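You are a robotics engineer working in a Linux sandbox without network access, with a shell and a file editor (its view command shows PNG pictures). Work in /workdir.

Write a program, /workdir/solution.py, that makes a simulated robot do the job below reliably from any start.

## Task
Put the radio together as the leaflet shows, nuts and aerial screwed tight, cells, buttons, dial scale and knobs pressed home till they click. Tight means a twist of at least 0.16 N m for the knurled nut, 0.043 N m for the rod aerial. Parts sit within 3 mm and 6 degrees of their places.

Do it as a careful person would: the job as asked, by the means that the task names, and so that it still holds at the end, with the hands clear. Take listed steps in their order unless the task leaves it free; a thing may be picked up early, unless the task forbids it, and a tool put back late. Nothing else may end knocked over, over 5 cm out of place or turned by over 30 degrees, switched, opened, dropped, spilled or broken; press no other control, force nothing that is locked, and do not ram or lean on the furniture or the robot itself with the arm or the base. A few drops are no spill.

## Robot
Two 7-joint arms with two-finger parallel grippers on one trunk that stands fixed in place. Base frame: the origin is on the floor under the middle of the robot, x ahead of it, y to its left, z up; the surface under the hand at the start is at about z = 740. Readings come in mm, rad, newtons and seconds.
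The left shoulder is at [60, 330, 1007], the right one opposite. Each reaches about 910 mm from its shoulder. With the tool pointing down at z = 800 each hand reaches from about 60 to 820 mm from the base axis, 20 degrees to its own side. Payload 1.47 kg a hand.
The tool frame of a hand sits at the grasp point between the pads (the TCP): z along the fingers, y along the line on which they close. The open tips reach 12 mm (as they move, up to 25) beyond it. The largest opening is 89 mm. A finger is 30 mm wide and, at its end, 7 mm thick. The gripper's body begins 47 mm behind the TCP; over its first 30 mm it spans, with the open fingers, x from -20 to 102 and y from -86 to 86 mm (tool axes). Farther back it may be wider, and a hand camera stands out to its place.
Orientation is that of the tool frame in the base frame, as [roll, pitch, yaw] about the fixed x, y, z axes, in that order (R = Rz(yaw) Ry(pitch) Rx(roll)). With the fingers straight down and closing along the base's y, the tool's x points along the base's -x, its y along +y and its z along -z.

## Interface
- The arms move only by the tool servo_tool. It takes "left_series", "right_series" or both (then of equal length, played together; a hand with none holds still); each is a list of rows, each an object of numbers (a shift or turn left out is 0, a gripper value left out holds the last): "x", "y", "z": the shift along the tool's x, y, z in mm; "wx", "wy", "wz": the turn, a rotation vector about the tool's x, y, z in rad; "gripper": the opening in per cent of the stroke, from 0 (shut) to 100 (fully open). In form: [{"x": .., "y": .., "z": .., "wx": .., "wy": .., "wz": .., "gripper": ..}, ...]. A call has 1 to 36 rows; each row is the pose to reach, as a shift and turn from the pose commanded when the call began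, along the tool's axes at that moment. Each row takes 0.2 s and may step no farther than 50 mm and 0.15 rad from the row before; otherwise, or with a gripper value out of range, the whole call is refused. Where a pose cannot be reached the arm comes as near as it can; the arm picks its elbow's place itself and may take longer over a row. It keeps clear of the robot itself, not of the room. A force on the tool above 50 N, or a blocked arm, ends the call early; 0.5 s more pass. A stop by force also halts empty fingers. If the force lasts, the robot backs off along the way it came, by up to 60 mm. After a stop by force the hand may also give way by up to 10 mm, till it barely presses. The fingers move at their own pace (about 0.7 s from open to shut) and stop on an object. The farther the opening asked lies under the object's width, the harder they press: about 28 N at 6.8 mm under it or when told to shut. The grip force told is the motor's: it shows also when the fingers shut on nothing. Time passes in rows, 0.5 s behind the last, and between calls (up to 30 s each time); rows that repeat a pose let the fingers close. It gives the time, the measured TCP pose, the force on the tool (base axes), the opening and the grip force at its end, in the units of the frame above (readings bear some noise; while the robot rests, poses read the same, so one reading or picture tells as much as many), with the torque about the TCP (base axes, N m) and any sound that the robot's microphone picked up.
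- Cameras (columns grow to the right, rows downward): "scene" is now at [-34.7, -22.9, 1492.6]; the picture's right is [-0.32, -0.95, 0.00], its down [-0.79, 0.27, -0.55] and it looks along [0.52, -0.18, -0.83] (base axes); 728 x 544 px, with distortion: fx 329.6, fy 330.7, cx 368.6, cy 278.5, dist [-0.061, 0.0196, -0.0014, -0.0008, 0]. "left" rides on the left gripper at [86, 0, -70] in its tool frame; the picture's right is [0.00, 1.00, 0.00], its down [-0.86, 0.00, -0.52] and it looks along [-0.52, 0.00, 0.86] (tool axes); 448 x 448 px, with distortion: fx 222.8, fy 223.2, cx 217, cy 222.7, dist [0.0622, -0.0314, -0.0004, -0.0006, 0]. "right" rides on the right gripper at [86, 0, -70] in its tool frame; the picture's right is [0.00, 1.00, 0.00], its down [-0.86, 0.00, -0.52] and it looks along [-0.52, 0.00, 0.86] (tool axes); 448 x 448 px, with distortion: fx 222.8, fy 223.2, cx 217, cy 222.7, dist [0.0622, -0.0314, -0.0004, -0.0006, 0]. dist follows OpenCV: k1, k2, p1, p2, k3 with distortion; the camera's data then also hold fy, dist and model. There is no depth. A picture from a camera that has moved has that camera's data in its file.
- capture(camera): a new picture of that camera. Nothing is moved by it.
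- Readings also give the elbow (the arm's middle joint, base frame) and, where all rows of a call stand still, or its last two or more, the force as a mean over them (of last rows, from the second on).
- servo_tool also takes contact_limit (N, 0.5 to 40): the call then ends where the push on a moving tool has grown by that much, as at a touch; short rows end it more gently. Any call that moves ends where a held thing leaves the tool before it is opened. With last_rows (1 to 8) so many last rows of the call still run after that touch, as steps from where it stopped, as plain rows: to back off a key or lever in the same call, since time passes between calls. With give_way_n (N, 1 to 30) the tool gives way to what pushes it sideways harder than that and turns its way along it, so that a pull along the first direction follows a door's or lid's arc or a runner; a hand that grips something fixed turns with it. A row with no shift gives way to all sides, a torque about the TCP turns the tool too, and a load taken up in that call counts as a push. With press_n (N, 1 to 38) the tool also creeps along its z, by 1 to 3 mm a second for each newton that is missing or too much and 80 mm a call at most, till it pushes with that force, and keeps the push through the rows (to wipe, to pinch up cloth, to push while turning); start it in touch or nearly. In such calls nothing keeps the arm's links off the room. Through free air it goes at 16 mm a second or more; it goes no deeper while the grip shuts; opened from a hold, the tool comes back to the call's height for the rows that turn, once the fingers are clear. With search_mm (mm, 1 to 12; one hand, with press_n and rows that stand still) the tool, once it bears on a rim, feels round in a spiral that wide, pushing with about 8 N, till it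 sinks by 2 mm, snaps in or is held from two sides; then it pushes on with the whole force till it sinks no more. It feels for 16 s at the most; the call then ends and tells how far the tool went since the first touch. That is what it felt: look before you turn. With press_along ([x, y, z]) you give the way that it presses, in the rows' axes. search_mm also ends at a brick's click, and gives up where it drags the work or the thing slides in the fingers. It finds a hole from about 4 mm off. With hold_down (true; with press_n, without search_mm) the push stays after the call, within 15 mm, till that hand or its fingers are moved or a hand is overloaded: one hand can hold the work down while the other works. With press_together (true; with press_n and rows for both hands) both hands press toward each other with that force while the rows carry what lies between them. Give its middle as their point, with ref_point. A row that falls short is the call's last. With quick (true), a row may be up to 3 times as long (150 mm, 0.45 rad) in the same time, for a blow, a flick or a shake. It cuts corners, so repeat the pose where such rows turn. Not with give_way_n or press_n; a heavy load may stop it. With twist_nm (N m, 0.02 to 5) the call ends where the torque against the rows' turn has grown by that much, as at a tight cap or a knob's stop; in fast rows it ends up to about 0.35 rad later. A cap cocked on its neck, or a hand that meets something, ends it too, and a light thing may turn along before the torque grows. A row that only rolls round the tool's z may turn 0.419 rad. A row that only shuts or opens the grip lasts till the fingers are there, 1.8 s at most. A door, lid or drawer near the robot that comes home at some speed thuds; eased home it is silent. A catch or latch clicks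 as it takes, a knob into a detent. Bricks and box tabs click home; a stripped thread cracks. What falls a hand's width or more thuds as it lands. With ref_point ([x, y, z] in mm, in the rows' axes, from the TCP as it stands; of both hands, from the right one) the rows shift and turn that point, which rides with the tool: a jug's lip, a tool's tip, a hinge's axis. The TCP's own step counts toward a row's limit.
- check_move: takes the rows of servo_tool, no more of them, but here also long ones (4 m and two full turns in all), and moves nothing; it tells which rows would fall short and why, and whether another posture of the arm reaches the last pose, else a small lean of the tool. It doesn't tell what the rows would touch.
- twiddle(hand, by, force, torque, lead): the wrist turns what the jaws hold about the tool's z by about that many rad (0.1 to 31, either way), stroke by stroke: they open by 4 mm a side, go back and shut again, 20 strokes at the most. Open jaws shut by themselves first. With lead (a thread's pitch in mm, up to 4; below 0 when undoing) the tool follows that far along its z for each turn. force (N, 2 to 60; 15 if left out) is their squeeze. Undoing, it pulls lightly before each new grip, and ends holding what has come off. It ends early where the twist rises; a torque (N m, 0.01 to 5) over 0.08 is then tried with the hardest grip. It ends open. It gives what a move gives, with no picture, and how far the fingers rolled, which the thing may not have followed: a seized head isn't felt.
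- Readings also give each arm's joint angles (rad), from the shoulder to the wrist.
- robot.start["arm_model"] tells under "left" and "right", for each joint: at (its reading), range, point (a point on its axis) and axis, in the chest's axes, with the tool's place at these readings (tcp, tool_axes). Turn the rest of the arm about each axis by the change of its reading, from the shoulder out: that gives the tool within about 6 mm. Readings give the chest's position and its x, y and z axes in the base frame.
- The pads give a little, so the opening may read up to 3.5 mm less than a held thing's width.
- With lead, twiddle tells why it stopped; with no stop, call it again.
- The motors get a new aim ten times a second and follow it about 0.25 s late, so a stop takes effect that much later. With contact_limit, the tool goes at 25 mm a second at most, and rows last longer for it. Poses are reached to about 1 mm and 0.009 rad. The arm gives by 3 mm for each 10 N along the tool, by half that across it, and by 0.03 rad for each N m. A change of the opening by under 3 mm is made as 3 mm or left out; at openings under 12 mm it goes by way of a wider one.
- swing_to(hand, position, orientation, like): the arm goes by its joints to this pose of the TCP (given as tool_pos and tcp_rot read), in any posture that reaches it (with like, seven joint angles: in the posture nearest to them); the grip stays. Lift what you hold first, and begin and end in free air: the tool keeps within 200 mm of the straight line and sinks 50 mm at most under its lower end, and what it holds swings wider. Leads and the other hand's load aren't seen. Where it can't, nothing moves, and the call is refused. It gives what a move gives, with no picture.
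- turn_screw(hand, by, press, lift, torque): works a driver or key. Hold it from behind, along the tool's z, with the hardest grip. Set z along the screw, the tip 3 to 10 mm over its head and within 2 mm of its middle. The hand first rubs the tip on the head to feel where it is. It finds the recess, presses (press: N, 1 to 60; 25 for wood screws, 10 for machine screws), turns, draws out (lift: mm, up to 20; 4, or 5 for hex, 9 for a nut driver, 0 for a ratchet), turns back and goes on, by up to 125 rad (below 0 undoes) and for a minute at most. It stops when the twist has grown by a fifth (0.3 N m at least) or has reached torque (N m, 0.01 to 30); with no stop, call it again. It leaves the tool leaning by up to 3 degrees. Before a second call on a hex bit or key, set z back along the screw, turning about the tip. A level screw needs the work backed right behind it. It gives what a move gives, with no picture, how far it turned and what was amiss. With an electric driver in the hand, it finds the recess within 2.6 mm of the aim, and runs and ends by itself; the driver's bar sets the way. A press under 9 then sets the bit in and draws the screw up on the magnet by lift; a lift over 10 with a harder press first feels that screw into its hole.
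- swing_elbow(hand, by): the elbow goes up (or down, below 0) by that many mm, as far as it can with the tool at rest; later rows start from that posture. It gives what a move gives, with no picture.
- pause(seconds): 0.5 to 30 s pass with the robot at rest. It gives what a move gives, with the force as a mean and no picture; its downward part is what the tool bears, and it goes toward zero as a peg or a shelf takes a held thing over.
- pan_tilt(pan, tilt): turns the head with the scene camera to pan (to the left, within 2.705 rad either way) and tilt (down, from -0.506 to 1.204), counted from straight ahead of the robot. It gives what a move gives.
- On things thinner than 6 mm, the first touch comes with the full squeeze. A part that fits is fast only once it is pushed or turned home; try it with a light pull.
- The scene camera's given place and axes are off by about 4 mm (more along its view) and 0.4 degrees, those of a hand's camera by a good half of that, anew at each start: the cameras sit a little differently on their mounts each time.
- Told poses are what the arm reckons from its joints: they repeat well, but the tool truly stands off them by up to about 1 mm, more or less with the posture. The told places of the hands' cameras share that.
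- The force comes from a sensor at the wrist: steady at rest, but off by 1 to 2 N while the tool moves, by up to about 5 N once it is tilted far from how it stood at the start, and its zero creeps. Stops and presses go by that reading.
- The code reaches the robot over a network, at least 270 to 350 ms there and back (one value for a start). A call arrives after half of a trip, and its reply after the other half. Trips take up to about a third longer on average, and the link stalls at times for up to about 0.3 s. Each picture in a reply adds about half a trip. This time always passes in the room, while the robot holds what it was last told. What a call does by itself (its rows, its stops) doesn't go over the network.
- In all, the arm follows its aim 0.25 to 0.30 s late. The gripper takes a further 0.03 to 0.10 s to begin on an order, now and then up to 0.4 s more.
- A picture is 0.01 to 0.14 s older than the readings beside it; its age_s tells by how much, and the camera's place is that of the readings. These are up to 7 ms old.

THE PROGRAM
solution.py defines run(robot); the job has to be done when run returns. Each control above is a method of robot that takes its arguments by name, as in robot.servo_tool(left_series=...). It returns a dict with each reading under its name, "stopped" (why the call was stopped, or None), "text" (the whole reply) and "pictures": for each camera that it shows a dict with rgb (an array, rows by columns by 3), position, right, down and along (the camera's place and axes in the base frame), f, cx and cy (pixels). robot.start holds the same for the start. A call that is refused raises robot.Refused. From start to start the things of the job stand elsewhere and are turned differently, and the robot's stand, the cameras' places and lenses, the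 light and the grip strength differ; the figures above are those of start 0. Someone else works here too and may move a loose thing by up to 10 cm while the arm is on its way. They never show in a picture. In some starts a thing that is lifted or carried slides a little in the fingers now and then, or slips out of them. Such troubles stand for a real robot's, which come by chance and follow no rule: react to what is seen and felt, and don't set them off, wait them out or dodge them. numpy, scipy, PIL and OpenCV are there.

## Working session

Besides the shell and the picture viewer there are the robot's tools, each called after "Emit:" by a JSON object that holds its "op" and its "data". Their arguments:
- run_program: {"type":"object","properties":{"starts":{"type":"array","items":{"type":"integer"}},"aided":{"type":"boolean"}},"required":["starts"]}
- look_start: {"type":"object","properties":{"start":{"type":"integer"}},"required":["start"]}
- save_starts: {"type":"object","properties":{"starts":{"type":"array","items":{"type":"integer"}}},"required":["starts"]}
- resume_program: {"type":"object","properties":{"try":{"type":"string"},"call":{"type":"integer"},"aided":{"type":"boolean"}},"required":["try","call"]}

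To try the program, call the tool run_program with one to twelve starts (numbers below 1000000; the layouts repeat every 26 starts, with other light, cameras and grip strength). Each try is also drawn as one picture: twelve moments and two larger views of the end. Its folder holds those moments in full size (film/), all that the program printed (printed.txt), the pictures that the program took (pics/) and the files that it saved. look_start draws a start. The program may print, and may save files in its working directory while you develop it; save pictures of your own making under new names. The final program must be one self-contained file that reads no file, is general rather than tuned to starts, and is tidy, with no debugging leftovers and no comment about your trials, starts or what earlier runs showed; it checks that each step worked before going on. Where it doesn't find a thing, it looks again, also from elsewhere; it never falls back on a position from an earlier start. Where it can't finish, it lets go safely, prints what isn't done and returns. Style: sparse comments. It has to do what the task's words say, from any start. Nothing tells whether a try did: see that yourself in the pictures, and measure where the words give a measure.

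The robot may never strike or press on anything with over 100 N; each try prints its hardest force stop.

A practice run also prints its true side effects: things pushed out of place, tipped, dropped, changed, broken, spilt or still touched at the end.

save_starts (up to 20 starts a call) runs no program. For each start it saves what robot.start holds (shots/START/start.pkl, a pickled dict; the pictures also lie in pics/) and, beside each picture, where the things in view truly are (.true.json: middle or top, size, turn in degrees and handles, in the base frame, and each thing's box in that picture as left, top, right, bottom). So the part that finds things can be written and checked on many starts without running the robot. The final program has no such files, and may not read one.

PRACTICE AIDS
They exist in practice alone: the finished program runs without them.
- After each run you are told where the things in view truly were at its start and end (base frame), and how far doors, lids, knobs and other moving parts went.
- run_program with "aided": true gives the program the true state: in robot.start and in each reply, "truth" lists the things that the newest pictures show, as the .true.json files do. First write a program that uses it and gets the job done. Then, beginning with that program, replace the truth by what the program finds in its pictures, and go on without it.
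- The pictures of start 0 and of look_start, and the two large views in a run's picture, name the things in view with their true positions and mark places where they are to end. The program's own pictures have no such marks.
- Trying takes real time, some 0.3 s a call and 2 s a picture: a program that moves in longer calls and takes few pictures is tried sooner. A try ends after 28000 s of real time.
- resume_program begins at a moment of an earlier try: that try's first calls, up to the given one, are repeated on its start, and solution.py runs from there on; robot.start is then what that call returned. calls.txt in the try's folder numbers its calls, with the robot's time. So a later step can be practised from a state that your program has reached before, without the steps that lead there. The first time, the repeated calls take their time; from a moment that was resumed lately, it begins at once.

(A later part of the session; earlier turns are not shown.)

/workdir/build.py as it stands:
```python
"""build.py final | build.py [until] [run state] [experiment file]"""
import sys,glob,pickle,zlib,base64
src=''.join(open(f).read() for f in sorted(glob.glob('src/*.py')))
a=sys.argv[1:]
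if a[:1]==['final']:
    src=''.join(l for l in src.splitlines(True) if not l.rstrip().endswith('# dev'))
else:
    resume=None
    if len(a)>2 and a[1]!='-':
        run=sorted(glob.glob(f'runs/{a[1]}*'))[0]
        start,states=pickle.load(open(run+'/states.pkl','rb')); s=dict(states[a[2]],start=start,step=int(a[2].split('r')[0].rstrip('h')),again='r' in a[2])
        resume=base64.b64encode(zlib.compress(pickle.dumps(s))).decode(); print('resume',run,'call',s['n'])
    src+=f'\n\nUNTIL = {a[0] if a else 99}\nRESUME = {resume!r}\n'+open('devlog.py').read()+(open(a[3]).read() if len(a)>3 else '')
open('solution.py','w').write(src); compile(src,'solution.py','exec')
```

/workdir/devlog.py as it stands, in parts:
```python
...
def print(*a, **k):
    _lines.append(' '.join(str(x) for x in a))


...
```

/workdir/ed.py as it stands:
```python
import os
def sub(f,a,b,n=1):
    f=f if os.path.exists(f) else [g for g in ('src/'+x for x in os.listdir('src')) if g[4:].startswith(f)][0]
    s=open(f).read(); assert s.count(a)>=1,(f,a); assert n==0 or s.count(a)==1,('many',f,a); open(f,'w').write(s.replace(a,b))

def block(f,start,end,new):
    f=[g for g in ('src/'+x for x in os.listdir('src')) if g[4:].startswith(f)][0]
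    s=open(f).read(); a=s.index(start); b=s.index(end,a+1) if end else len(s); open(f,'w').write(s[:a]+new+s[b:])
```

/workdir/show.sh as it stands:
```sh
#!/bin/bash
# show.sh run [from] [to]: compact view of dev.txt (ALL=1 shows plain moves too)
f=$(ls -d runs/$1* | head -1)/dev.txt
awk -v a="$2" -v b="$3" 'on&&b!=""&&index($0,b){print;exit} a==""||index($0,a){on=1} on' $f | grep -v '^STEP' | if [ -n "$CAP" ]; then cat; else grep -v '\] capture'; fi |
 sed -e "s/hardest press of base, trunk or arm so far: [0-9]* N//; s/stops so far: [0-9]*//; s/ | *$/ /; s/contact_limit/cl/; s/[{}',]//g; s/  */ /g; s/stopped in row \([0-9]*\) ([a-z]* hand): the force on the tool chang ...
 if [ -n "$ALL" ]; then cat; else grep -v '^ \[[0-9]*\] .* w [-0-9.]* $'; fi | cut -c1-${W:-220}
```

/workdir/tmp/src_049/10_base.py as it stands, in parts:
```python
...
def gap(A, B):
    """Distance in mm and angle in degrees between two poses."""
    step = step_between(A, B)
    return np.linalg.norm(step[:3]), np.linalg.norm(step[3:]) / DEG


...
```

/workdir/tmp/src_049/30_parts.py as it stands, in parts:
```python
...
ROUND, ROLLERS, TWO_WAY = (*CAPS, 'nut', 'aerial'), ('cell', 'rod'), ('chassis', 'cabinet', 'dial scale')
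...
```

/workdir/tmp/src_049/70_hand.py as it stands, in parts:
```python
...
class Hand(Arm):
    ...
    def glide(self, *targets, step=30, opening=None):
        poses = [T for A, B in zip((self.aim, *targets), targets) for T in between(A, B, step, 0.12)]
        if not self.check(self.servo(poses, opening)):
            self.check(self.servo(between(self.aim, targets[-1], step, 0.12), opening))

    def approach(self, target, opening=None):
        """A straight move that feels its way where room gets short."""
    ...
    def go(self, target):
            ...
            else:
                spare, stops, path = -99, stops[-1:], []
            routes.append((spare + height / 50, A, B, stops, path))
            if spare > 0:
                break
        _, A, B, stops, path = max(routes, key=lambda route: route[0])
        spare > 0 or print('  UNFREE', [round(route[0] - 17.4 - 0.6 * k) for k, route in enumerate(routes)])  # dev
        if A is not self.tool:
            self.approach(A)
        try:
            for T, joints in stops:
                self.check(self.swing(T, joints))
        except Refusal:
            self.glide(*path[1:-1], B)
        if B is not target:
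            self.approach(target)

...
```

```bash
cd /workdir && ALL=1 ./show.sh 049_start112 "=== 15" "nowhere" | cut -c1-180 | head -40; cat slips.py; python3 slips.py '04*' | cut -c1-200
```

```text
=== 15 blue button at call 495
 fetch blue button 
 [496] 1140.4 servo l 1 g34 [299.9 429.9 1060.0] F [1.1 -0.7 0.3] w 33.6 
 [497] 1141.6 servo r 1 [369.2 -315.2 928.8] F [0.2 -0.6 -1.4] w 0.0 
 [498] 1144.5 swing r [330.1 -639.4 1060.1] F [0.2 -0.4 -1.2] w 0.0 
 [499] 1147.3 swing l [520.4 321.4 1033.7] F [0.7 -0.7 0.8] w 33.6 
 [500] 1149.1 swing l [630.9 65.3 870.3] F [0.6 -0.5 0.7] w 33.6 
 [501] 1151.0 servo l 1 [631.7 65.0 840.0] F [0.7 -0.5 0.7] w 33.6 
 [503] 1152.8 servo l 1 [631.3 65.6 869.7] F [0.6 -0.7 0.3] w 33.6 
 [504] 1154.6 swing l [706.2 57.3 869.9] F [0.4 -0.4 0.1] w 33.6 
 [505] 1155.9 servo l 2 [706.0 56.9 815.4] F [0.6 -0.1 0.3] w 33.6 
 locate blue button True 0.7 [710.53 56.63 746.3] moved [-0.51 -0.03 0.] tilt 0.0 
 [507] 1159.1 servo l 1 g34 [710.7 56.3 795.0] F [0.4 -0.6 0.8] w 33.6 
 [508] 1161.2 servo l 6 cl: 5 [710.6 56.3 766.7] F [0.9 -0.6 0.5] w 33.6 
 [509] 1163.0 servo l 2 g0 [710.5 56.3 766.8] F [0.9 -0.3 0.5] w 16.1 
 [510] 1165.3 servo l 3 [709.5 56.5 805.3] F [0.4 -0.4 0.1] w 16.1 
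 [511] 1167.2 servo l 2 [709.2 56.7 868.9] F [1.0 -0.3 -0.1] w 16.1 
 [512] 1169.8 swing l [367.5 -91.0 870.3] F [0.1 -0.3 0.0] w 0.0 heard: thud | stopped (left hand): the held thing left the tool the measured one
 [513] 1171.5 pause r seconds: 0.8 [330.4 -639.3 1060.1] F [0.4 -0.5 -1.3] w 0.0 heard: thud
blue button: the blue button has slipped out of the left hand
 [514] 1173.7 servo l 2 [366.8 -91.1 931.1] F [0.8 -0.5 0.1] w 0.0 
 [515] 1176.4 swing l [442.1 221.6 1027.5] F [0.6 -0.6 0.3] w 0.0 
 [516] 1178.2 swing l [299.8 429.4 1059.9] F [0.8 -0.2 0.4] w 0.0 
 [517] 1181.1 swing r [467.3 -369.5 989.8] F [0.2 -0.4 -1.2] w 0.0 
 [518] 1183.0 swing r [372.2 -88.8 922.9] F [0.5 -0.2 -1.1] w 0.0 
 locate blue button False
 [520] 1187.4 swing r [363.9 -85.8 923.3] F [0.4 -0.3 -1.2] w 0.0 
 locate blue button False
 [522] 1192.7 swing r [370.2 -96.7 923.0] F [0.2 -0.3 -1.0] w 0.0 
 locate blue button False
 shake out
 [524] 1194.8 servo r 1 [370.7 -96.3 930.6] F [0.6 -0.4 -0.9] w 0.0 
 [525] 1197.0 swing r [359.8 -90.2 929.9] F [0.3 -0.4 -1.2] w 0.0 
 tight [7. 7. 7. 7. 7. 1. -4. -2. 1. 1. -3. -3. -3. -5. -4.]
 [526] 1198.4 servo r 2 [360.0 -89.8 891.0] F [0.5 -0.2 -1.4] w 0.0 
 [527] 1203.3 servo r 20 cl: 6 [360.0 -90.1 793.1] F [0.2 -0.2 -1.1] w 0.0 
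 [528] 1205.2 servo r 5 cl: 3 [360.0 -90.1 767.8] F [0.3 -0.7 -1.3] w 0.0 
 [529] 1206.7 servo r 2 g20 [360.0 -90.1 768.0] F [0.3 -0.6 -1.1] w 19.9 
 [530] 1208.2 servo r 2 g40 [360.0 -90.1 768.0] F [0.2 -0.6 -1.2] w 40.0 
 [531] 1209.5 servo r 2 [360.3 -89.7 818.5] F [0.5 0.0 -0.7] w 40.0 
import re,glob,sys
for f in sorted(glob.glob(f'runs/{sys.argv[1]}/dev.txt')):
    if 'def experiment' in open(f.replace('dev.txt','solution.py')).read() or 'DROP' in open(f).read(): tag='x'
    else: tag=' '
    L=open(f).read().split('\n')
    for i,l in enumerate(L):
        m=re.match(r'(.*): the (.*) has (slipped out of|turned in) the (\w+)',l)
        if m:
            ev=L[i-2]
            p=re.search(r'\] ([\d.]+) (\w+) \w .*?\[([-\d., ]+)\] F',ev)
            g=next((x for x in L[i::-1] if ' g0 ' in x),'')
            q=re.search(r'\] ([\d.]+) (\w+) \w .*?\[([-\d., ]+)\] F',g)
            loc=next((x for x in L[i:] if x.startswith('  locate') and 'True' in x or x.startswith('===') or 'nowhere' in x),'')
            print(f[5:-8].ljust(12),tag,m[2].ljust(13),m[3][:4],m[4][0],p and p[2],'left' if 'left the' in ev else '    ','dt',p and q and round(float(p[1])-float(q[1]),1),'from',q and [round(float(x)) for x in q[3].split(',')],'at',p and [round(float(x)) for x in p[3].split(',')],re.sub(r' +',' ',loc[9+len(m[2]):])[:75])
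040_start61    amplifier     slip r servo      dt 1.5 from [656, -11, 827] at [654, -11, 866]  True 0.53 [646.71 -9.65 787.53] moved [-5.04 1.19 29.53] tilt 18.7 
040_start63    transformer   slip r servo left dt 11.4 from [341, -2, 780] at [588, -392, 842]  True 0.38 [ 588.49 -386.78 769.29] moved [-1.08 1.47 8.38] tilt 100.7 BARE
040_start64    cell          slip r servo left dt 3.9 from [357, -152, 774] at [358, -153, 900]  True 0.63 [ 258.44 -141.68 752.44] moved [-100.52 10.97 2.44] tilt 0.0 
040_start64    nut           slip l servo left dt 3.4 from [660, 126, 768] at [659, 127, 870]  True 0.62 [685.99 177.59 747.23] moved [27.55 50.64 -2.77] tilt 175.8 
040_start74    panel         slip r servo left dt 3.3 from [464, -511, 776] at [464, -510, 929]  True 0.8 [ 444.07 -506.71 750. ] moved [ 7.28 -1.73 0. ] tilt 0.0 
040_start76    tuner         slip r servo left dt 1.7 from [655, -139, 817] at [652, -139, 857]  True 0.41 [ 652.33 -136.86 779.21] moved [ 1.4 1.86 21.21] tilt 1.3 
040_start76    nut           slip r servo left dt 3.1 from [596, -421, 770] at [595, -421, 894]  True 0.71 [ 595.33 -424.51 746.55] moved [-0.16 -3.7 -3.45] tilt 0.0 
042_start84    cell          slip r servo left dt 3.6 from [419, 174, 775] at [418, 173, 870]  True 0.7 [421. 171.93 752.44] moved [1.18 3.7 2.44] tilt 0.0 
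042_start84    cell          slip r servo left dt 1.9 from [421, 177, 774] at [421, 177, 815]  True 0.69 [420.21 172.56 752.44] moved [-1.83 1.2 2.44] tilt 0.0 
042_start91    amplifier     slip r servo left dt 1.8 from [706, -63, 826] at [704, -63, 867]  True 0.48 [702.86 -64.01 783. ] moved [ 0.71 -1.12 25. ] tilt 1.4 
042_start91    amplifier     slip r servo left dt 4.1 from [707, -63, 827] at [704, -63, 958]  True 0.55 [704.16 -76.44 783. ] moved [ 1.92 -13.51 25. ] tilt 3.1 
042_start91    dial scale    slip r servo left dt 1.9 from [583, -91, 775] at [584, -91, 815]  True 0.68 [583.1 -90.03 757.99] moved [-0.6 1.3 -0.01] tilt 0.0 
044_start103   rod           slip r servo left dt 2.3 from [402, -251, 769] at [402, -250, 817]  True 0.8 [ 401.28 -251.36 746.1 ] moved [-0.4 -1.03 -3.9 ] tilt 0.0 
044_start89    transformer   slip r swing left dt 5.0 from [341, -3, 780] at [574, -311, 902]  True 0.49 [ 606.51 -227.05 751.9 ] moved [32.64 63.08 1.9 ] tilt 90.0 
044_start89    dial scale    slip r swing left dt 6.7 from [579, -48, 776] at [635, -238, 930]  True 0.51 [ 641.06 -248.64 742.9 ] moved [ 6.69 -14.21 -7.1 ] tilt 0.0 
044_start93    tuner         slip r servo left dt 3.6 from [656, -139, 816] at [654, -139, 960]  True 0.39 [ 652.29 -137.67 778. ] moved [ 0.94 0.5 20. ] tilt 1.9 
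044_start93    cell          slip r swing left dt 8.7 from [548, 95, 774] at [506, -341, 951]  True 0.62 [ 531.03 -249.66 752.44] moved [30.78 80.74 2.44] tilt 0.0 
044_start95    amplifier     slip r servo left dt 1.7 from [664, -23, 827] at [661, -22, 867]  True 0.44 [661.6 -21.47 782.99] moved [ 2.36 0.74 24.98] tilt 3.9 
044_start95    rod           slip r servo left dt 2.6 from [497, 29, 777] at [496, 28, 824]  True 0.76 [496.22 29.64 754.1 ] moved [-0.43 1.48 -3.9 ] tilt 0.0 
044_start95    dial scale    slip r swing left dt 5.3 from [543, -56, 776] at [523, -181, 954]  True 0.76 [ 529.18 -160.38 754.03] moved [ 5.93 16.26 -3.97] tilt 0.0 
044_start96    transformer   slip r servo left dt 13.0 from [356, -134, 779] at [590, -276, 844]  True 0.36 [ 628.33 -410.25 770.3 ] moved [ 38.12 -129.96 9.41] tilt 61.7 
044_start99    nut           slip r servo left dt 3.4 from [361, -91, 770] at [360, -92, 930]  True 0.59 [360.38 -91.7 746.55] moved [ 0.31 0.02 -3.45] tilt 0.0 
046_start104   tuning knob   slip r swing left dt 5.2 from [491, 175, 770] at [599, -92, 949]  True 0.49 [601.24 -36.37 756. ] moved [ 9.16 35.65 -2. ] tilt 0.0 
046_start104   tuning knob   slip r servo left dt 3.6 from [601, -39, 778] at [601, -38, 931]  True 0.55 [600.27 -36.36 762.45] moved [-0.76 -0.85 4.45] tilt 20.6 
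046_start88    transformer   slip r servo left dt 3.3 from [408, -81, 779] at [407, -81, 924]  True 0.47 [407.04 -81.25 750.77] moved [ 0.12 -4.21 0.77] tilt 90.0 
046_start88    panel         slip r servo left dt 2.7 from [338, -390, 776] at [338, -390, 821]  True 0.86 [ 320.86 -378.44 750. ] moved [ 6.71 -4.12 0. ] tilt 0.0 
046_start88    nut           slip r swing left dt 5.9 from [700, -124, 771] at [628, -115, 933]  True 0.45 [ 559.7 -183.6 750.35] moved [-64.55 -68.28 -7.65] tilt 162.2 
046_start90    amplifier     slip r servo left dt 1.7 from [696, -59, 826] at [694, -59, 867]  True 0.36 [693.02 -59.87 784.2 ] moved [ 0.52 -1.65 26.2 ] tilt 2.5 
047_start88    nut           slip l servo left dt 1.8 from [329, -154, 770] at [328, -153, 810]  True 0.75 [ 345.77 -150.49 746.55] moved [11.56 2.44 -3.45] tilt 0.0 
049_start110   speaker       slip l servo left dt 3.8 from [590, -129, 789] at [589, -129, 870]  True 0.82 [ 585.84 -132.75 758.25] moved [-2.89 -4.74 0.25] tilt 0.0 
049_start110   tuner         slip r servo left dt 1.7 from [657, -89, 817] at [655, -89, 856]  True 0.45 [653.97 -91.15 778. ] moved [ 1.73 -2.63 20. ] tilt 4.8 
049_start110   cell          slip r servo left dt 2.6 from [419, 175, 775] at [419, 175, 819]  True 0.7 [400.67 160.9 752.44] moved [-20.17 -9.18 2.44] tilt 0.0 
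049_start110   handle        slip r servo left dt 1.8 from [664, -340, 793] at [664, -340, 834]  True 0.74 [ 665.62 -339.38 758.35] moved [1.7 0.45 8.35] tilt 0.0 
049_start110   handle        slip r servo left dt 2.5 from [666, -340, 793] at [666, -340, 838]  True 0.5 [ 685.16 -342.75 748.1 ] moved [19.22 -3.77 -1.9 ] tilt 90.0 
049_start111   cell          slip r servo left dt 1.8 from [614, 35, 783] at [614, 35, 823]  True 0.63 [616.27 39.32 760.44] moved [1.94 4.3 2.44] tilt 0.0 
049_start111   volume knob   slip r servo left dt 3.6 from [387, -6, 770] at [388, -7, 930]  True 0.68 [349.12 -40.63 747.95] moved [-36.28 -31.54 -2.05] tilt 180.0 
049_start112   nut           slip r servo left dt 2.5 from [486, 90, 779] at [487, 90, 826]  True 0.49 [497.72 82.66 758.8 ] moved [11.26 -7.02 0.8 ] tilt 90.0 
049_start112   blue button   slip l swing left dt 6.8 from [710, 56, 767] at [368, -91, 870] e button is nowhere to be seen
049_start113   handle        slip r servo      dt 1.5 from [624, -221, 793] at [624, -221, 832]  True 0.53 [ 615.43 -197.16 748.1 ] moved [-8.18 23.69 -1.9 ] tilt 90.0 
```

```bash
cd /workdir && for f in runs/0[234]*/dev.txt; do if grep -q "^Not done" $f; then echo "$f $(grep -v '^ \|^STEP\|^===' $f | tail -4 | head -2 | tr '\n' ' ' | cut -c1-130)"; fi; done; python3 slips.py '0[23]*' | grep -v ' x ' | grep 'cell\|button\|knob\|nut\|rod\|aerial\|speaker' | cut -c1-190
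```

```text
runs/026_start1/dev.txt transformer: the transformer is nowhere to be seen transformer: the transformer is nowhere to be seen 
runs/026_start10/dev.txt panel: the radio is not where it was panel: the place has moved away under the hand 
runs/026_start11/dev.txt transformer: the transformer is nowhere to be seen transformer: no hand can get at the transformer 
runs/026_start12/dev.txt tuning knob: the tuning knob is nowhere to be seen tuning knob: the tuning knob is nowhere to be seen 
runs/026_start2/dev.txt transformer: the transformer is nowhere to be seen transformer: the transformer is nowhere to be seen 
runs/026_start3/dev.txt transformer: the transformer is nowhere to be seen transformer: the transformer is nowhere to be seen 
runs/026_start4/dev.txt amplifier: the radio is not where it was amplifier: the radio is not where it was 
runs/026_start5/dev.txt cabinet: the front of the cabinet cannot be made out cabinet: the front of the cabinet cannot be made out 
runs/026_start6/dev.txt speaker: the speaker cannot be held as its place asks speaker: the speaker cannot be held as its place asks 
runs/026_start7/dev.txt cabinet: the front of the cabinet cannot be made out cabinet: the front of the cabinet cannot be made out 
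runs/026_start8/dev.txt cabinet: the front of the cabinet cannot be made out cabinet: the front of the cabinet cannot be made out 
runs/027_start1/dev.txt nut: the nut is nowhere to be seen nut: the nut is nowhere to be seen 
runs/027_start5/dev.txt nut: the radio is not where it was the nut could not be fitted 
runs/027_start6/dev.txt cell: no hand can get at the cell cell: no hand can get at the cell 
runs/028_start13/dev.txt aerial: the fingers met something over the aerial aerial: the nut does not stay in sight 
runs/028_start14/dev.txt handle: the fingers met something over the handle handle: the fingers met something over the handle 
runs/028_start17/dev.txt aerial: the fingers met something over the aerial aerial: the fingers met something over the aerial 
runs/028_start19/dev.txt dial scale: test drop volume knob: test drop 
runs/028_start21/dev.txt tuning knob: test drop aerial: test drop 
runs/028_start23/dev.txt volume knob: test drop tuning knob: test drop 
runs/029_start43/dev.txt handle: the handle is nowhere to be seen handle: no hand can get at the handle 
runs/033_start27/dev.txt yellow button: the yellow button is nowhere to be seen yellow button: the yellow button is nowhere to be seen 
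runs/033_start29/dev.txt cell: the cell is nowhere to be seen cell: the cell is nowhere to be seen 
runs/033_start32/dev.txt red button: the red button is nowhere to be seen red button: the red button is nowhere to be seen 
runs/034_start10/dev.txt ways [np.float64(0.59), np.float64(0.28)] calibrate 4 [0.59] [-0.04 -0.39  2.76  1.89  2.22  1.44] [ 539.02 -282.58  740.11] -92.7
runs/034_start11/dev.txt survey tray 0.72 [614, -33, 760] | leaflet 0.00 [915, -219, 871] | cabinet 0.73 [753, -602, 784] | panel 0.80 [561, -609, 750] | c
runs/034_start7/dev.txt ways [np.float64(0.63), np.float64(0.25)] calibrate 4 [0.63] [ 2.9  -0.71  1.04 -3.56  1.35  1.16] [ 443.22 -304.63  740.02] 94.80
runs/034_start9/dev.txt ways [np.float64(0.6), np.float64(0.29)] calibrate 4 [0.6] [ 1.37  0.24 -0.85 -2.66  2.19  1.35] [ 439.48 -344.79  740.07] -112.02
runs/038_start70/dev.txt transformer: no hand can get at the transformer transformer: the transformer does not stay in sight 
runs/040_start63/dev.txt transformer: the transformer is nowhere to be seen transformer: the transformer is nowhere to be seen 
runs/044_start89/dev.txt dial scale: no hand can get at the dial scale dial scale: no hand can get at the dial scale 
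runs/046_start88/dev.txt nut: no hand can get at the nut nut: no hand can get at the nut 
runs/049_start112/dev.txt blue button: the blue button is nowhere to be seen blue button: the blue button is nowhere to be seen 
029_start40    red button    slip r swing      dt 6.3 from [356, 144, 771] at [570, -291, 930]  True 0.62 [ 574.61 -293.29 861.68] moved [ 7.38 -2.3 13.28] tilt 72.8 BARE
029_start44    red button    slip r swing left dt 5.4 from [769, -12, 770] at [760, -17, 871]  True 0.67 [805.39 -54.39 752.1 ] moved [ 48.42 -37.13 2.1 ] tilt 180.0 
029_start46    cell          slip r servo left dt 2.4 from [371, -180, 774] at [371, -180, 821]  True 0.7 [ 371.08 -176.78 752.44] moved [-2.23 -0.98 2.44] tilt 0.0 
029_start46    nut           slip r servo left dt 3.8 from [376, -66, 771] at [376, -66, 929]  True 0.6 [315.35 -27.85 746.55] moved [-60.92 37.39 -3.45] tilt 180.0 
033_start27    cell          slip r swing left dt 5.6 from [588, 103, 774] at [639, -166, 955]  True 0.71 [ 608.73 -147.14 760.44] moved [-30.53 9.46 2.44] tilt 0.0 
033_start27    nut           slip r servo left dt 1.9 from [704, -119, 771] at [704, -118, 811]  True 0.72 [ 701.5 -119.96 746.55] moved [-1.82 -1.63 -3.45] tilt 0.0 
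033_start27    yellow button slip r swing      dt 6.5 from [517, -10, 778] at [469, -475, 930] low button is nowhere to be seen
033_start29    cell          slip r servo left dt 3.4 from [531, -264, 782] at [530, -265, 929] l is nowhere to be seen
033_start31    nut           slip r servo      dt 1.5 from [364, -73, 771] at [363, -74, 810]  True 0.51 [391.05 -98.1 748.01] moved [ 27.95 -23.88 -1.99] tilt 171.3 
033_start31    nut           slip r servo left dt 1.6 from [395, -89, 769] at [395, -90, 809]  True 0.63 [ 390.93 -103.41 749.26] moved [ 0.18 -4.95 -0.74] tilt 17.3 
033_start32    red button    slip l servo      dt 10.8 from [658, 185, 766] at [360, -150, 797]  button is nowhere to be seen
036_start35    yellow button slip r swing left dt 6.5 from [698, -173, 770] at [604, -264, 952]  True 0.61 [ 721.43 -302.23 754.57] moved [115.95 -36.68 4.57] tilt 180.0 
036_start37    aerial        slip r swing left dt 6.7 from [704, -156, 823] at [680, -222, 1000]  True 0.4 [ 601.79 -228.34 751.11] moved [-78.22 -11.85 1.11] tilt 90.0 
036_start37    aerial        slip l swing left dt 5.7 from [333, -152, 767] at [363, -128, 864]  True 0.48 [ 305.59 -132.17 746.57] moved [-78.65 -25.74 -3.43] tilt 90.0 
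036_start49    cell          slip l servo left dt 10.6 from [846, 65, 769] at [390, -125, 793]  True 0.66 [ 390.55 -119.58 752.44] moved [0.16 1.91 2.44] tilt 0.0 
036_start49    cell          slip r servo left dt 1.7 from [386, -119, 774] at [387, -119, 814]  True 0.73 [ 390.11 -118.77 752.44] moved [-1.63 0.78 2.44] tilt 0.0 
036_start50    volume knob   slip r servo left dt 3.0 from [584, -361, 770] at [583, -362, 886]  True 0.67 [ 600.94 -366.43 751.14] moved [15.34 -5.36 1.14] tilt 12.8 
036_start53    speaker       slip l swing left dt 5.9 from [833, -33, 775] at [830, -34, 994] rmer True 0.4 [704.77 -72.56 746.55] moved [ 0.76 -0.48 -3.45] tilt 90.0 
036_start53    speaker       slip r servo left dt 4.1 from [821, -44, 774] at [821, -45, 870]  True 0.81 [839.76 -48.2 750.25] moved [3.84 0.24 0.25] tilt 0.0 
036_start53    speaker       slip r swing left dt 7.7 from [433, -50, 979] at [495, -264, 941]  True 0.77 [ 503.55 -285.67 750.25] moved [ -2.97 -31.27 -7.75] tilt 180.0 
036_start53    cell          slip r servo left dt 1.6 from [600, -230, 782] at [600, -230, 824]  True 0.71 [ 604.18 -232.71 760.44] moved [-1.11 -2.35 2.44] tilt 0.0 
038_start52    speaker       slip l pause      dt 14.8 from [276, -59, 783] at [404, -66, 1026]  True 0.67 [ 315.49 -112.06 750.25] moved [-134.42 -72.09 0.25] tilt 0.0 
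038_start52    speaker       slip l pause      dt 18.0 from [314, -112, 783] at [449, -219, 1020]  True 0.92 [ 539.44 -183.41 755.43] moved [ 89.57 -23.1 5.43] tilt 163.4 
038_start72    volume knob   slip l servo left dt 11.6 from [549, 230, 767] at [360, -149, 792]  True 0.48 [ 350.38 -139.89 750.67] moved [-9.64 9.54 0.67] tilt 90.0 
039_start70    speaker       slip l swing left dt 4.7 from [752, 112, 784] at [739, 60, 878]  True 0.7 [747.35 69.77 755.75] moved [ 8.52 24.9 5.75] tilt 8.8 
```

```bash
cd /workdir && python3 - <<'E'
from ed import *
sub('70','''            self.approach(A)
        try:
''','''            self.approach(A)
        if self.held and self.held.kind in ROUND + ROLLERS and len(path):
            # A part that rolls is carried gently: flung from a swing, it could leave the table.
            self.glide(*path[1:-1], B)
            print('  carried', len(path), round(gap(self.tool, B)[0], 1), (stops[-1][1] - self.joints).round(2))  # dev
            stops = [(T, joints) for T, joints in stops[-1:] if np.abs(joints - self.joints).max() > 0.25 or gap(self.tool, T)[0] > 2.5]
        try:
''')
E
python3 build.py
```

```text
(no output)
```

Emit:
{"op": "run_program", "data": {"starts": [114,116,117,118,119,120,121,122,123]}}

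```text
start 114: the program ran to its end; ended at 681 s after 385 calls; force stops 0; side effects: none; picture: runs/050_start114/film.png
truly, at the start (base frame, mm): radio chassis middle [540.0, -282.0, 796.0], turned -93.0 degrees; transformer middle [407.0, -76.0, 751.0], turned -83.0 degrees; square speaker middle [283.0, 143.0, 750.0], turned -137.0 degrees; amplifier board middle [654.0, -13.0, 783.0], turned -90.0 degrees; tuner board middle [655.0, -89.0, 778.0], turned -90.0 degrees; ferrite rod middle [413.0, -187.0, 746.0], turned -26.0 degrees; radio cabinet middle [667.0, -554.0, 784.0], turned 42.0 degrees; control panel middle [315.0, -374.0, 750.0], turned 56.0 degrees; carrying handle middle [653.0, -296.0, 758.0], turned -79.0 degrees; radio cell middle [549.0, -141.0, 761.0], turned -100.0 degrees; radio cell middle [702.0, 73.0, 758.0], turned -157.0 degrees; radio cell middle [775.0, 119.0, 753.0], turned 166.0 degrees; knurled nut middle [696.0, -120.0, 748.0], turned 146.0 degrees; knurled nut middle [439.0, -280.0, 746.0], turned 19.0 degrees; red band button middle [501.0, 65.0, 754.0], turned -40.0 degrees; yellow band button middle [560.0, 215.0, 746.0], turned -11.0 degrees
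truly, at the end (base frame, mm): radio chassis middle [536.0, -281.0, 796.0], turned -94.0 degrees; transformer middle [541.0, -240.0, 762.0], turned 86.0 degrees; square speaker middle [514.0, -242.0, 780.0], turned -4.0 degrees; amplifier board middle [526.0, -319.0, 786.0], turned -94.0 degrees; tuner board middle [611.0, -350.0, 745.0], turned -104.0 degrees; ferrite rod middle [413.0, -187.0, 746.0], turned -26.0 degrees; radio cabinet middle [667.0, -554.0, 784.0], turned 42.0 degrees; control panel middle [315.0, -374.0, 750.0], turned 56.0 degrees; carrying handle middle [672.0, -278.0, 748.0], turned -77.0 degrees; radio cell middle [549.0, -141.0, 761.0], turned -101.0 degrees; radio cell middle [702.0, 73.0, 758.0], turned -156.0 degrees; radio cell middle [775.0, 119.0, 753.0], turned 166.0 degrees; knurled nut middle [696.0, -120.0, 748.0], turned 147.0 degrees; knurled nut middle [439.0, -280.0, 746.0], turned 19.0 degrees; red band button middle [501.0, 65.0, 754.0], turned -41.0 degrees; yellow band button middle [560.0, 215.0, 746.0], turned -11.0 degrees
3 done; tuner: the tuner has slipped out of the right hand / tuner: the right hand met something over the tuner / tuner: the fingers found 18.8 mm, not the tuner / tuner: the right hand met something over the tuner / tuner: the fingers found 18.8 mm, not the tuner / tuner: the fingers found 18.4 mm, not the tuner / tuner: the fingers found 0.0 mm, not the tuner / tuner: the fingers found 42.4 mm, not the  ; real 857 cpu 121 MB 451 calls 385 in calls 648

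start 116: the program ran to its end; ended at 1710 s after 718 calls; force stops 0; side effects: none; picture: runs/050_start116/film.png
truly, at the start (base frame, mm): radio chassis middle [538.0, -358.0, 796.0], turned -94.0 degrees; transformer middle [531.0, 179.0, 751.0], turned -72.0 degrees; square speaker middle [833.0, 34.0, 750.0], turned -111.0 degrees; amplifier board middle [695.0, -58.0, 783.0], turned -89.0 degrees; tuner board middle [697.0, -134.0, 778.0], turned -89.0 degrees; ferrite rod middle [384.0, -300.0, 746.0], turned -124.0 degrees; radio cabinet middle [781.0, -609.0, 784.0], turned 173.0 degrees; control panel middle [492.0, -625.0, 750.0], turned 119.0 degrees; carrying handle middle [661.0, -424.0, 758.0], turned -92.0 degrees; radio cell middle [604.0, 68.0, 761.0], turned 52.0 degrees; radio cell middle [358.0, -153.0, 753.0], turned -3.0 degrees; radio cell middle [714.0, -348.0, 753.0], turned 69.0 degrees; knurled nut middle [444.0, -409.0, 746.0], turned 39.0 degrees; knurled nut middle [661.0, 126.0, 746.0], turned 28.0 degrees; red band button middle [348.0, -75.0, 746.0], turned -124.0 degrees; yellow band button middle [367.0, -196.0, 746.0], turned 52.0 degrees
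truly, at the end (base frame, mm): radio chassis middle [539.0, -354.0, 796.0], turned -95.0 degrees; radio cabinet middle [540.0, -354.0, 790.0], turned -95.0 degrees; control panel middle [539.0, -354.0, 839.0], turned -95.0 degrees; carrying handle middle [540.0, -355.0, 856.0], turned 85.0 degrees; knurled nut middle [545.0, -279.0, 848.0], turned 178.0 degrees; knurled nut middle [533.0, -429.0, 848.0], turned -57.0 degrees; red band button middle [573.0, -303.0, 845.0], turned -174.0 degrees; volume knob middle [516.0, -292.0, 847.0], turned -109.0 degrees; tuning knob middle [507.0, -411.0, 847.0], turned 21.0 degrees; dial scale middle [511.0, -352.0, 850.0], turned -95.0 degrees; rod aerial middle [565.0, -400.0, 895.0], turned -90.0 degrees; battery carton middle [505.0, 468.0, 748.0], turned -95.0 degrees; brown return box right front ear middle [488.0, 565.0, 741.0], turned to -0.0 degrees (shut 90.0, open 0.0); brown return box inner wall middle [441.0, 678.0, 741.0], turned to 0.0 degrees (shut 90.0, open 0.0); brown return box wall top middle [465.0, 678.0, 741.0], turned to -0.0 degrees (shut 90.0, open 0.0); brown return box right side middle [578.0, 565.0, 741.0], turned to 0.0 degrees (shut 90.0, open 0.0)
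truly, parts that move: brown return box right front ear turns from 90 (shut) to 0 (open) degrees: -0 at the start, -0 to -0 on the way, -0 at the end; brown return box inner wall turns from 90 (shut) to 0 (open) degrees: 0 at the start, 0 to 0 on the way, 0 at the end; brown return box wall top turns from 90 (shut) to 0 (open) degrees: -0 at the start, -0 to -0 on the way, -0 at the end; brown return box right side turns from 90 (shut) to 0 (open) degrees: 0 at the start, 0 to 0 on the way, 0 at the end
20 done;  ; real 3266 cpu 86 MB 452 calls 718 in calls 3092

start 117: the program ran to its end; ended at 1800 s after 762 calls; force stops 0; side effects: none; picture: runs/050_start117/film.png
truly, at the start (base frame, mm): radio chassis middle [504.0, -333.0, 796.0], turned -158.0 degrees; transformer middle [445.0, 79.0, 751.0], turned -34.0 degrees; square speaker middle [434.0, -92.0, 750.0], turned -22.0 degrees; amplifier board middle [704.0, -63.0, 783.0], turned -90.0 degrees; tuner board middle [705.0, -139.0, 778.0], turned -90.0 degrees; ferrite rod middle [619.0, 149.0, 746.0], turned 96.0 degrees; radio cabinet middle [757.0, -619.0, 784.0], turned 21.0 degrees; control panel middle [522.0, -613.0, 750.0], turned -154.0 degrees; carrying handle middle [696.0, -332.0, 758.0], turned -100.0 degrees; radio cell middle [532.0, -186.0, 761.0], turned 132.0 degrees; radio cell middle [832.0, 15.0, 753.0], turned 74.0 degrees; radio cell middle [750.0, 90.0, 753.0], turned 8.0 degrees; knurled nut middle [661.0, -161.0, 754.0], turned 84.0 degrees; knurled nut middle [519.0, -481.0, 746.0], turned -146.0 degrees; red band button middle [626.0, -198.0, 754.0], turned 106.0 degrees; yellow band button middle [706.0, 33.0, 754.0], turned -13.0 degrees
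truly, at the end (base frame, mm): radio chassis middle [499.0, -336.0, 796.0], turned -160.0 degrees; radio cabinet middle [499.0, -337.0, 790.0], turned -160.0 degrees; control panel middle [498.0, -337.0, 839.0], turned -160.0 degrees; carrying handle middle [499.0, -337.0, 856.0], turned -160.0 degrees; knurled nut middle [429.0, -362.0, 848.0], turned 65.0 degrees; knurled nut middle [569.0, -311.0, 848.0], turned -145.0 degrees; red band button middle [559.0, -346.0, 845.0], turned 15.0 degrees; yellow band button middle [535.0, -354.0, 845.0], turned -92.0 degrees; volume knob middle [545.0, -290.0, 847.0], turned 1.0 degrees; tuning knob middle [432.0, -331.0, 847.0], turned 116.0 degrees; dial scale middle [489.0, -310.0, 850.0], turned -160.0 degrees; rod aerial middle [467.0, -379.0, 895.0], turned -118.0 degrees; battery carton middle [505.0, 468.0, 748.0], turned -95.0 degrees; brown return box right front ear middle [488.0, 565.0, 741.0], turned to -0.0 degrees (shut 90.0, open 0.0); brown return box inner wall middle [440.0, 678.0, 741.0], turned to 0.0 degrees (shut 90.0, open 0.0); brown return box wall top middle [465.0, 678.0, 741.0], turned to -0.0 degrees (shut 90.0, open 0.0)
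truly, parts that move: brown return box right front ear turns from 90 (shut) to 0 (open) degrees: -0 at the start, -0 to -0 on the way, -0 at the end; brown return box inner wall turns from 90 (shut) to 0 (open) degrees: 0 at the start, 0 to 0 on the way, 0 at the end; brown return box wall top turns from 90 (shut) to 0 (open) degrees: -0 at the start, -0 to -0 on the way, -0 at the end
20 done;  ; real 3431 cpu 85 MB 451 calls 762 in calls 3267

start 118: the program ran to its end; ended at 1664 s after 706 calls; force stops 0; side effects: none; picture: runs/050_start118/film.png
truly, at the start (base frame, mm): radio chassis middle [532.0, -344.0, 796.0], turned -97.0 degrees; transformer middle [710.0, -151.0, 751.0], turned 88.0 degrees; square speaker middle [591.0, 57.0, 758.0], turned 150.0 degrees; amplifier board middle [654.0, -13.0, 783.0], turned -90.0 degrees; tuner board middle [655.0, -89.0, 778.0], turned -90.0 degrees; ferrite rod middle [789.0, 66.0, 746.0], turned -165.0 degrees; radio cabinet middle [699.0, -588.0, 784.0], turned -107.0 degrees; control panel middle [327.0, -401.0, 750.0], turned 3.0 degrees; carrying handle middle [640.0, -331.0, 758.0], turned -92.0 degrees; radio cell middle [321.0, -151.0, 753.0], turned 145.0 degrees; radio cell middle [611.0, 193.0, 753.0], turned 39.0 degrees; radio cell middle [402.0, -228.0, 753.0], turned 163.0 degrees; knurled nut middle [697.0, -269.0, 746.0], turned -16.0 degrees; knurled nut middle [620.0, -116.0, 754.0], turned 52.0 degrees; red band button middle [355.0, 140.0, 746.0], turned -90.0 degrees; yellow band button middle [702.0, -219.0, 746.0], turned -179.0 degrees
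truly, at the end (base frame, mm): radio chassis middle [531.0, -349.0, 796.0], turned -98.0 degrees; ferrite rod middle [556.0, -352.0, 797.0], turned 82.0 degrees; radio cabinet middle [531.0, -349.0, 790.0], turned -98.0 degrees; control panel middle [531.0, -349.0, 839.0], turned -98.0 degrees; carrying handle middle [532.0, -349.0, 856.0], turned -98.0 degrees; knurled nut middle [541.0, -275.0, 848.0], turned -41.0 degrees; knurled nut middle [521.0, -423.0, 848.0], turned 49.0 degrees; red band button middle [567.0, -299.0, 845.0], turned -151.0 degrees; blue band button middle [560.0, -351.0, 845.0], turned -162.0 degrees; volume knob middle [511.0, -286.0, 847.0], turned -44.0 degrees; tuning knob middle [495.0, -405.0, 847.0], turned 31.0 degrees; dial scale middle [503.0, -345.0, 850.0], turned -98.0 degrees; rod aerial middle [554.0, -396.0, 895.0], turned -105.0 degrees; battery carton middle [455.0, 518.0, 748.0], turned -95.0 degrees; brown return box right front ear middle [438.0, 615.0, 741.0], turned to -0.0 degrees (shut 90.0, open 0.0); earphone case middle [580.0, 513.0, 750.0], turned -90.0 degrees
truly, parts that move: brown return box right front ear turns from 90 (shut) to 0 (open) degrees: -0 at the start, -0 to -0 on the way, -0 at the end
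20 done;  ; real 3101 cpu 87 MB 453 calls 706 in calls 2926

start 119: the program ran to its end; ended at 1788 s after 780 calls; force stops 0; side effects: none; picture: runs/050_start119/film.png
truly, at the start (base frame, mm): radio chassis middle [424.0, -381.0, 796.0], turned -154.0 degrees; transformer middle [675.0, 19.0, 759.0], turned -67.0 degrees; square speaker middle [706.0, -20.0, 756.0], turned -164.0 degrees; amplifier board middle [654.0, -63.0, 783.0], turned -90.0 degrees; tuner board middle [655.0, -139.0, 778.0], turned -90.0 degrees; ferrite rod middle [387.0, 93.0, 746.0], turned 22.0 degrees; radio cabinet middle [659.0, -558.0, 784.0], turned -80.0 degrees; control panel middle [474.0, -625.0, 750.0], turned -140.0 degrees; carrying handle middle [636.0, -374.0, 758.0], turned -130.0 degrees; radio cell middle [552.0, 99.0, 753.0], turned 60.0 degrees; radio cell middle [702.0, -248.0, 753.0], turned 156.0 degrees; radio cell middle [459.0, -29.0, 761.0], turned 85.0 degrees; knurled nut middle [616.0, -75.0, 754.0], turned 141.0 degrees; knurled nut middle [358.0, -120.0, 746.0], turned 66.0 degrees; red band button middle [566.0, 32.0, 754.0], turned -58.0 degrees; yellow band button middle [503.0, -7.0, 754.0], turned 75.0 degrees
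truly, at the end (base frame, mm): radio chassis middle [428.0, -381.0, 796.0], turned -155.0 degrees; amplifier board middle [390.0, -390.0, 786.0], turned 25.0 degrees; tuner board middle [378.0, -369.0, 781.0], turned -155.0 degrees; ferrite rod middle [439.0, -404.0, 797.0], turned 25.0 degrees; radio cabinet middle [429.0, -381.0, 790.0], turned -155.0 degrees; control panel middle [429.0, -381.0, 839.0], turned -155.0 degrees; carrying handle middle [429.0, -382.0, 856.0], turned -155.0 degrees; radio cell middle [391.0, -426.0, 764.0], turned -155.0 degrees; radio cell middle [439.0, -404.0, 764.0], turned -155.0 degrees; knurled nut middle [360.0, -413.0, 848.0], turned 69.0 degrees; knurled nut middle [497.0, -350.0, 848.0], turned 19.0 degrees; red band button middle [490.0, -385.0, 845.0], turned -114.0 degrees; yellow band button middle [466.0, -396.0, 845.0], turned 148.0 degrees; blue band button middle [443.0, -407.0, 845.0], turned 122.0 degrees; volume knob middle [471.0, -330.0, 847.0], turned 58.0 degrees; tuning knob middle [363.0, -381.0, 847.0], turned 102.0 degrees
20 done; amplifier: the amplifier has slipped out of the right hand / amplifier: the amplifier has slipped out of the left hand / amplifier: the fingers found 0.0 mm, not the amplifier / amplifier: the fingers found 0.0 mm, not the amplifier / handle: the handle has slipped out of the right hand ; real 3373 cpu 88 MB 452 calls 780 in calls 3196

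start 120: the program ran to its end; ended at 1723 s after 747 calls; force stops 0; side effects: none; picture: runs/050_start120/film.png
truly, at the start (base frame, mm): radio chassis middle [485.0, -373.0, 796.0], turned -1.0 degrees; transformer middle [451.0, -66.0, 751.0], turned 127.0 degrees; square speaker middle [445.0, -246.0, 750.0], turned 153.0 degrees; amplifier board middle [704.0, -63.0, 783.0], turned -90.0 degrees; tuner board middle [705.0, -139.0, 778.0], turned -90.0 degrees; ferrite rod middle [542.0, 109.0, 747.0], turned 175.0 degrees; radio cabinet middle [823.0, -581.0, 784.0], turned 3.0 degrees; control panel middle [620.0, -563.0, 750.0], turned -97.0 degrees; carrying handle middle [704.0, -330.0, 758.0], turned 40.0 degrees; radio cell middle [601.0, -203.0, 761.0], turned 40.0 degrees; radio cell middle [596.0, 165.0, 753.0], turned 136.0 degrees; radio cell middle [731.0, 66.0, 761.0], turned -167.0 degrees; knurled nut middle [739.0, -442.0, 746.0], turned -136.0 degrees; knurled nut middle [318.0, -90.0, 746.0], turned 33.0 degrees; red band button middle [655.0, 103.0, 746.0], turned 14.0 degrees; yellow band button middle [768.0, -12.0, 746.0], turned -67.0 degrees
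truly, at the end (base frame, mm): radio chassis middle [483.0, -376.0, 796.0], turned -3.0 degrees; radio cabinet middle [483.0, -376.0, 790.0], turned -3.0 degrees; control panel middle [483.0, -376.0, 839.0], turned -4.0 degrees; carrying handle middle [483.0, -376.0, 856.0], turned -4.0 degrees; knurled nut middle [408.0, -372.0, 848.0], turned -140.0 degrees; knurled nut middle [558.0, -380.0, 848.0], turned -34.0 degrees; red band button middle [431.0, -344.0, 845.0], turned 38.0 degrees; yellow band button middle [457.0, -346.0, 845.0], turned -163.0 degrees; blue band button middle [483.0, -347.0, 845.0], turned 36.0 degrees; volume knob middle [422.0, -401.0, 847.0], turned 12.0 degrees; tuning knob middle [541.0, -408.0, 847.0], turned 66.0 degrees; dial scale middle [481.0, -404.0, 850.0], turned -3.0 degrees; rod aerial middle [529.0, -350.0, 895.0], turned -99.0 degrees; battery carton middle [505.0, 468.0, 748.0], turned -95.0 degrees; brown return box right front ear middle [488.0, 565.0, 741.0], turned to -0.0 degrees (shut 90.0, open 0.0); brown return box inner wall middle [440.0, 678.0, 741.0], turned to 0.0 degrees (shut 90.0, open 0.0)
truly, parts that move: brown return box right front ear turns from 90 (shut) to 0 (open) degrees: -0 at the start, -0 to -0 on the way, -0 at the end; brown return box inner wall turns from 90 (shut) to 0 (open) degrees: 0 at the start, 0 to 0 on the way, 0 at the end
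20 done; cabinet: the cabinet has slipped out of the right hand ; real 3268 cpu 71 MB 451 calls 747 in calls 3122

start 121: the program ran to its end; ended at 1867 s after 773 calls; force stops 0; side effects: none; picture: runs/050_start121/film.png
truly, at the start (base frame, mm): radio chassis middle [357.0, -366.0, 796.0], turned -8.0 degrees; transformer middle [406.0, -64.0, 751.0], turned -4.0 degrees; square speaker middle [703.0, 40.0, 756.0], turned -169.0 degrees; amplifier board middle [662.0, -23.0, 783.0], turned -88.0 degrees; tuner board middle [666.0, -99.0, 778.0], turned -88.0 degrees; ferrite rod middle [496.0, 29.0, 754.0], turned 178.0 degrees; radio cabinet middle [638.0, -618.0, 784.0], turned 81.0 degrees; control panel middle [392.0, -533.0, 750.0], turned -142.0 degrees; carrying handle middle [640.0, -388.0, 758.0], turned 171.0 degrees; radio cell middle [521.0, -205.0, 757.0], turned 110.0 degrees; radio cell middle [556.0, 197.0, 753.0], turned -8.0 degrees; radio cell middle [491.0, -305.0, 753.0], turned -122.0 degrees; knurled nut middle [374.0, -267.0, 746.0], turned 128.0 degrees; knurled nut middle [457.0, -125.0, 750.0], turned 47.0 degrees; red band button middle [519.0, -363.0, 746.0], turned -41.0 degrees; yellow band button middle [716.0, -143.0, 748.0], turned -88.0 degrees
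truly, at the end (base frame, mm): radio chassis middle [352.0, -369.0, 796.0], turned -13.0 degrees; radio cabinet middle [352.0, -369.0, 790.0], turned -13.0 degrees; control panel middle [353.0, -369.0, 839.0], turned -13.0 degrees; carrying handle middle [352.0, -369.0, 856.0], turned 167.0 degrees; knurled nut middle [279.0, -352.0, 848.0], turned 46.0 degrees; knurled nut middle [425.0, -386.0, 848.0], turned -43.0 degrees; red band button middle [306.0, -329.0, 845.0], turned 45.0 degrees; yellow band button middle [332.0, -335.0, 845.0], turned -91.0 degrees; blue band button middle [357.0, -340.0, 845.0], turned -171.0 degrees; volume knob middle [288.0, -383.0, 847.0], turned -162.0 degrees; tuning knob middle [405.0, -410.0, 847.0], turned -145.0 degrees; dial scale middle [346.0, -396.0, 850.0], turned -13.0 degrees; rod aerial middle [402.0, -351.0, 895.0], turned -110.0 degrees; battery carton middle [455.0, 518.0, 748.0], turned -95.0 degrees; brown return box right front ear middle [438.0, 615.0, 741.0], turned to -0.0 degrees (shut 90.0, open 0.0); earphone case middle [580.0, 513.0, 750.0], turned -90.0 degrees
truly, parts that move: brown return box right front ear turns from 90 (shut) to 0 (open) degrees: -0 at the start, -0 to -0 on the way, -0 at the end
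20 done;  ; real 3400 cpu 87 MB 451 calls 773 in calls 3234

start 122: the program ran to its end; ended at 1561 s after 688 calls; force stops 0; side effects: none; picture: runs/050_start122/film.png
truly, at the start (base frame, mm): radio chassis middle [590.0, -322.0, 796.0], turned -89.0 degrees; transformer middle [358.0, -129.0, 751.0], turned -108.0 degrees; square speaker middle [753.0, 112.0, 756.0], turned 66.0 degrees; amplifier board middle [704.0, -13.0, 783.0], turned -90.0 degrees; tuner board middle [705.0, -89.0, 778.0], turned -90.0 degrees; ferrite rod middle [536.0, -181.0, 746.0], turned 2.0 degrees; radio cabinet middle [715.0, -612.0, 784.0], turned -48.0 degrees; control panel middle [436.0, -558.0, 750.0], turned -21.0 degrees; carrying handle middle [704.0, -369.0, 758.0], turned -109.0 degrees; radio cell middle [508.0, 15.0, 761.0], turned -128.0 degrees; radio cell middle [613.0, 218.0, 753.0], turned -37.0 degrees; radio cell middle [536.0, 95.0, 761.0], turned -4.0 degrees; knurled nut middle [386.0, -372.0, 746.0], turned -144.0 degrees; knurled nut middle [401.0, -197.0, 746.0], turned -166.0 degrees; yellow band button middle [494.0, -230.0, 746.0], turned -175.0 degrees; blue band button middle [703.0, -241.0, 746.0], turned 143.0 degrees
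truly, at the end (base frame, mm): radio chassis middle [589.0, -323.0, 796.0], turned -90.0 degrees; square speaker middle [564.0, -285.0, 780.0], turned -180.0 degrees; amplifier board middle [582.0, -362.0, 786.0], turned -90.0 degrees; radio cabinet middle [589.0, -323.0, 790.0], turned -90.0 degrees; control panel middle [589.0, -323.0, 839.0], turned -90.0 degrees; carrying handle middle [589.0, -323.0, 856.0], turned 90.0 degrees; knurled nut middle [589.0, -248.0, 848.0], turned -148.0 degrees; knurled nut middle [590.0, -398.0, 848.0], turned 169.0 degrees; red band button middle [618.0, -269.0, 845.0], turned 36.0 degrees; volume knob middle [561.0, -264.0, 847.0], turned -13.0 degrees; tuning knob middle [562.0, -384.0, 847.0], turned 123.0 degrees; dial scale middle [561.0, -324.0, 850.0], turned -89.0 degrees; rod aerial middle [619.0, -367.0, 895.0], turned -88.0 degrees; battery carton middle [505.0, 518.0, 748.0], turned -95.0 degrees; brown return box right front ear middle [488.0, 615.0, 741.0], turned to -0.0 degrees (shut 90.0, open 0.0)
truly, parts that move: brown return box right front ear turns from 90 (shut) to 0 (open) degrees: -0 at the start, -0 to -0 on the way, -0 at the end
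20 done;  ; real 3071 cpu 85 MB 451 calls 688 in calls 2904

start 123: the program ran to its end; ended at 1623 s after 664 calls; force stops 0; side effects: none; picture: runs/050_start123/film.png
truly, at the start (base frame, mm): radio chassis middle [516.0, -303.0, 796.0], turned 83.0 degrees; transformer middle [478.0, 182.0, 751.0], turned -86.0 degrees; square speaker middle [724.0, 101.0, 750.0], turned -80.0 degrees; amplifier board middle [654.0, -13.0, 783.0], turned -90.0 degrees; tuner board middle [655.0, -89.0, 778.0], turned -90.0 degrees; ferrite rod middle [735.0, -5.0, 746.0], turned 108.0 degrees; radio cabinet middle [768.0, -562.0, 784.0], turned -146.0 degrees; control panel middle [451.0, -625.0, 750.0], turned 177.0 degrees; carrying handle middle [393.0, -352.0, 758.0], turned 62.0 degrees; radio cell middle [464.0, -167.0, 761.0], turned -87.0 degrees; radio cell middle [353.0, -150.0, 753.0], turned -103.0 degrees; radio cell middle [376.0, -110.0, 753.0], turned 113.0 degrees; knurled nut middle [685.0, 174.0, 746.0], turned 160.0 degrees; knurled nut middle [735.0, -258.0, 746.0], turned -6.0 degrees; red band button middle [607.0, -171.0, 754.0], turned -167.0 degrees; yellow band button middle [492.0, -106.0, 754.0], turned -49.0 degrees
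truly, at the end (base frame, mm): radio chassis middle [515.0, -307.0, 796.0], turned 83.0 degrees; radio cabinet middle [516.0, -306.0, 790.0], turned 83.0 degrees; control panel middle [516.0, -307.0, 839.0], turned 82.0 degrees; carrying handle middle [516.0, -307.0, 856.0], turned 83.0 degrees; knurled nut middle [525.0, -232.0, 848.0], turned 101.0 degrees; knurled nut middle [506.0, -381.0, 848.0], turned -56.0 degrees; red band button middle [480.0, -356.0, 845.0], turned 167.0 degrees; yellow band button middle [483.0, -331.0, 845.0], turned -89.0 degrees; blue band button middle [487.0, -305.0, 845.0], turned 79.0 degrees; volume knob middle [536.0, -370.0, 847.0], turned 66.0 degrees; tuning knob middle [552.0, -251.0, 847.0], turned 14.0 degrees; dial scale middle [544.0, -310.0, 850.0], turned 83.0 degrees; rod aerial middle [493.0, -259.0, 895.0], turned -71.0 degrees; battery carton middle [455.0, 518.0, 748.0], turned -95.0 degrees; brown return box right front ear middle [438.0, 615.0, 741.0], turned to -0.0 degrees (shut 90.0, open 0.0); earphone case middle [580.0, 513.0, 750.0], turned -90.0 degrees
truly, parts that move: brown return box right front ear turns from 90 (shut) to 0 (open) degrees: -0 at the start, -0 to -0 on the way, -0 at the end
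20 done;  ; real 3101 cpu 77 MB 451 calls 664 in calls 2939
```

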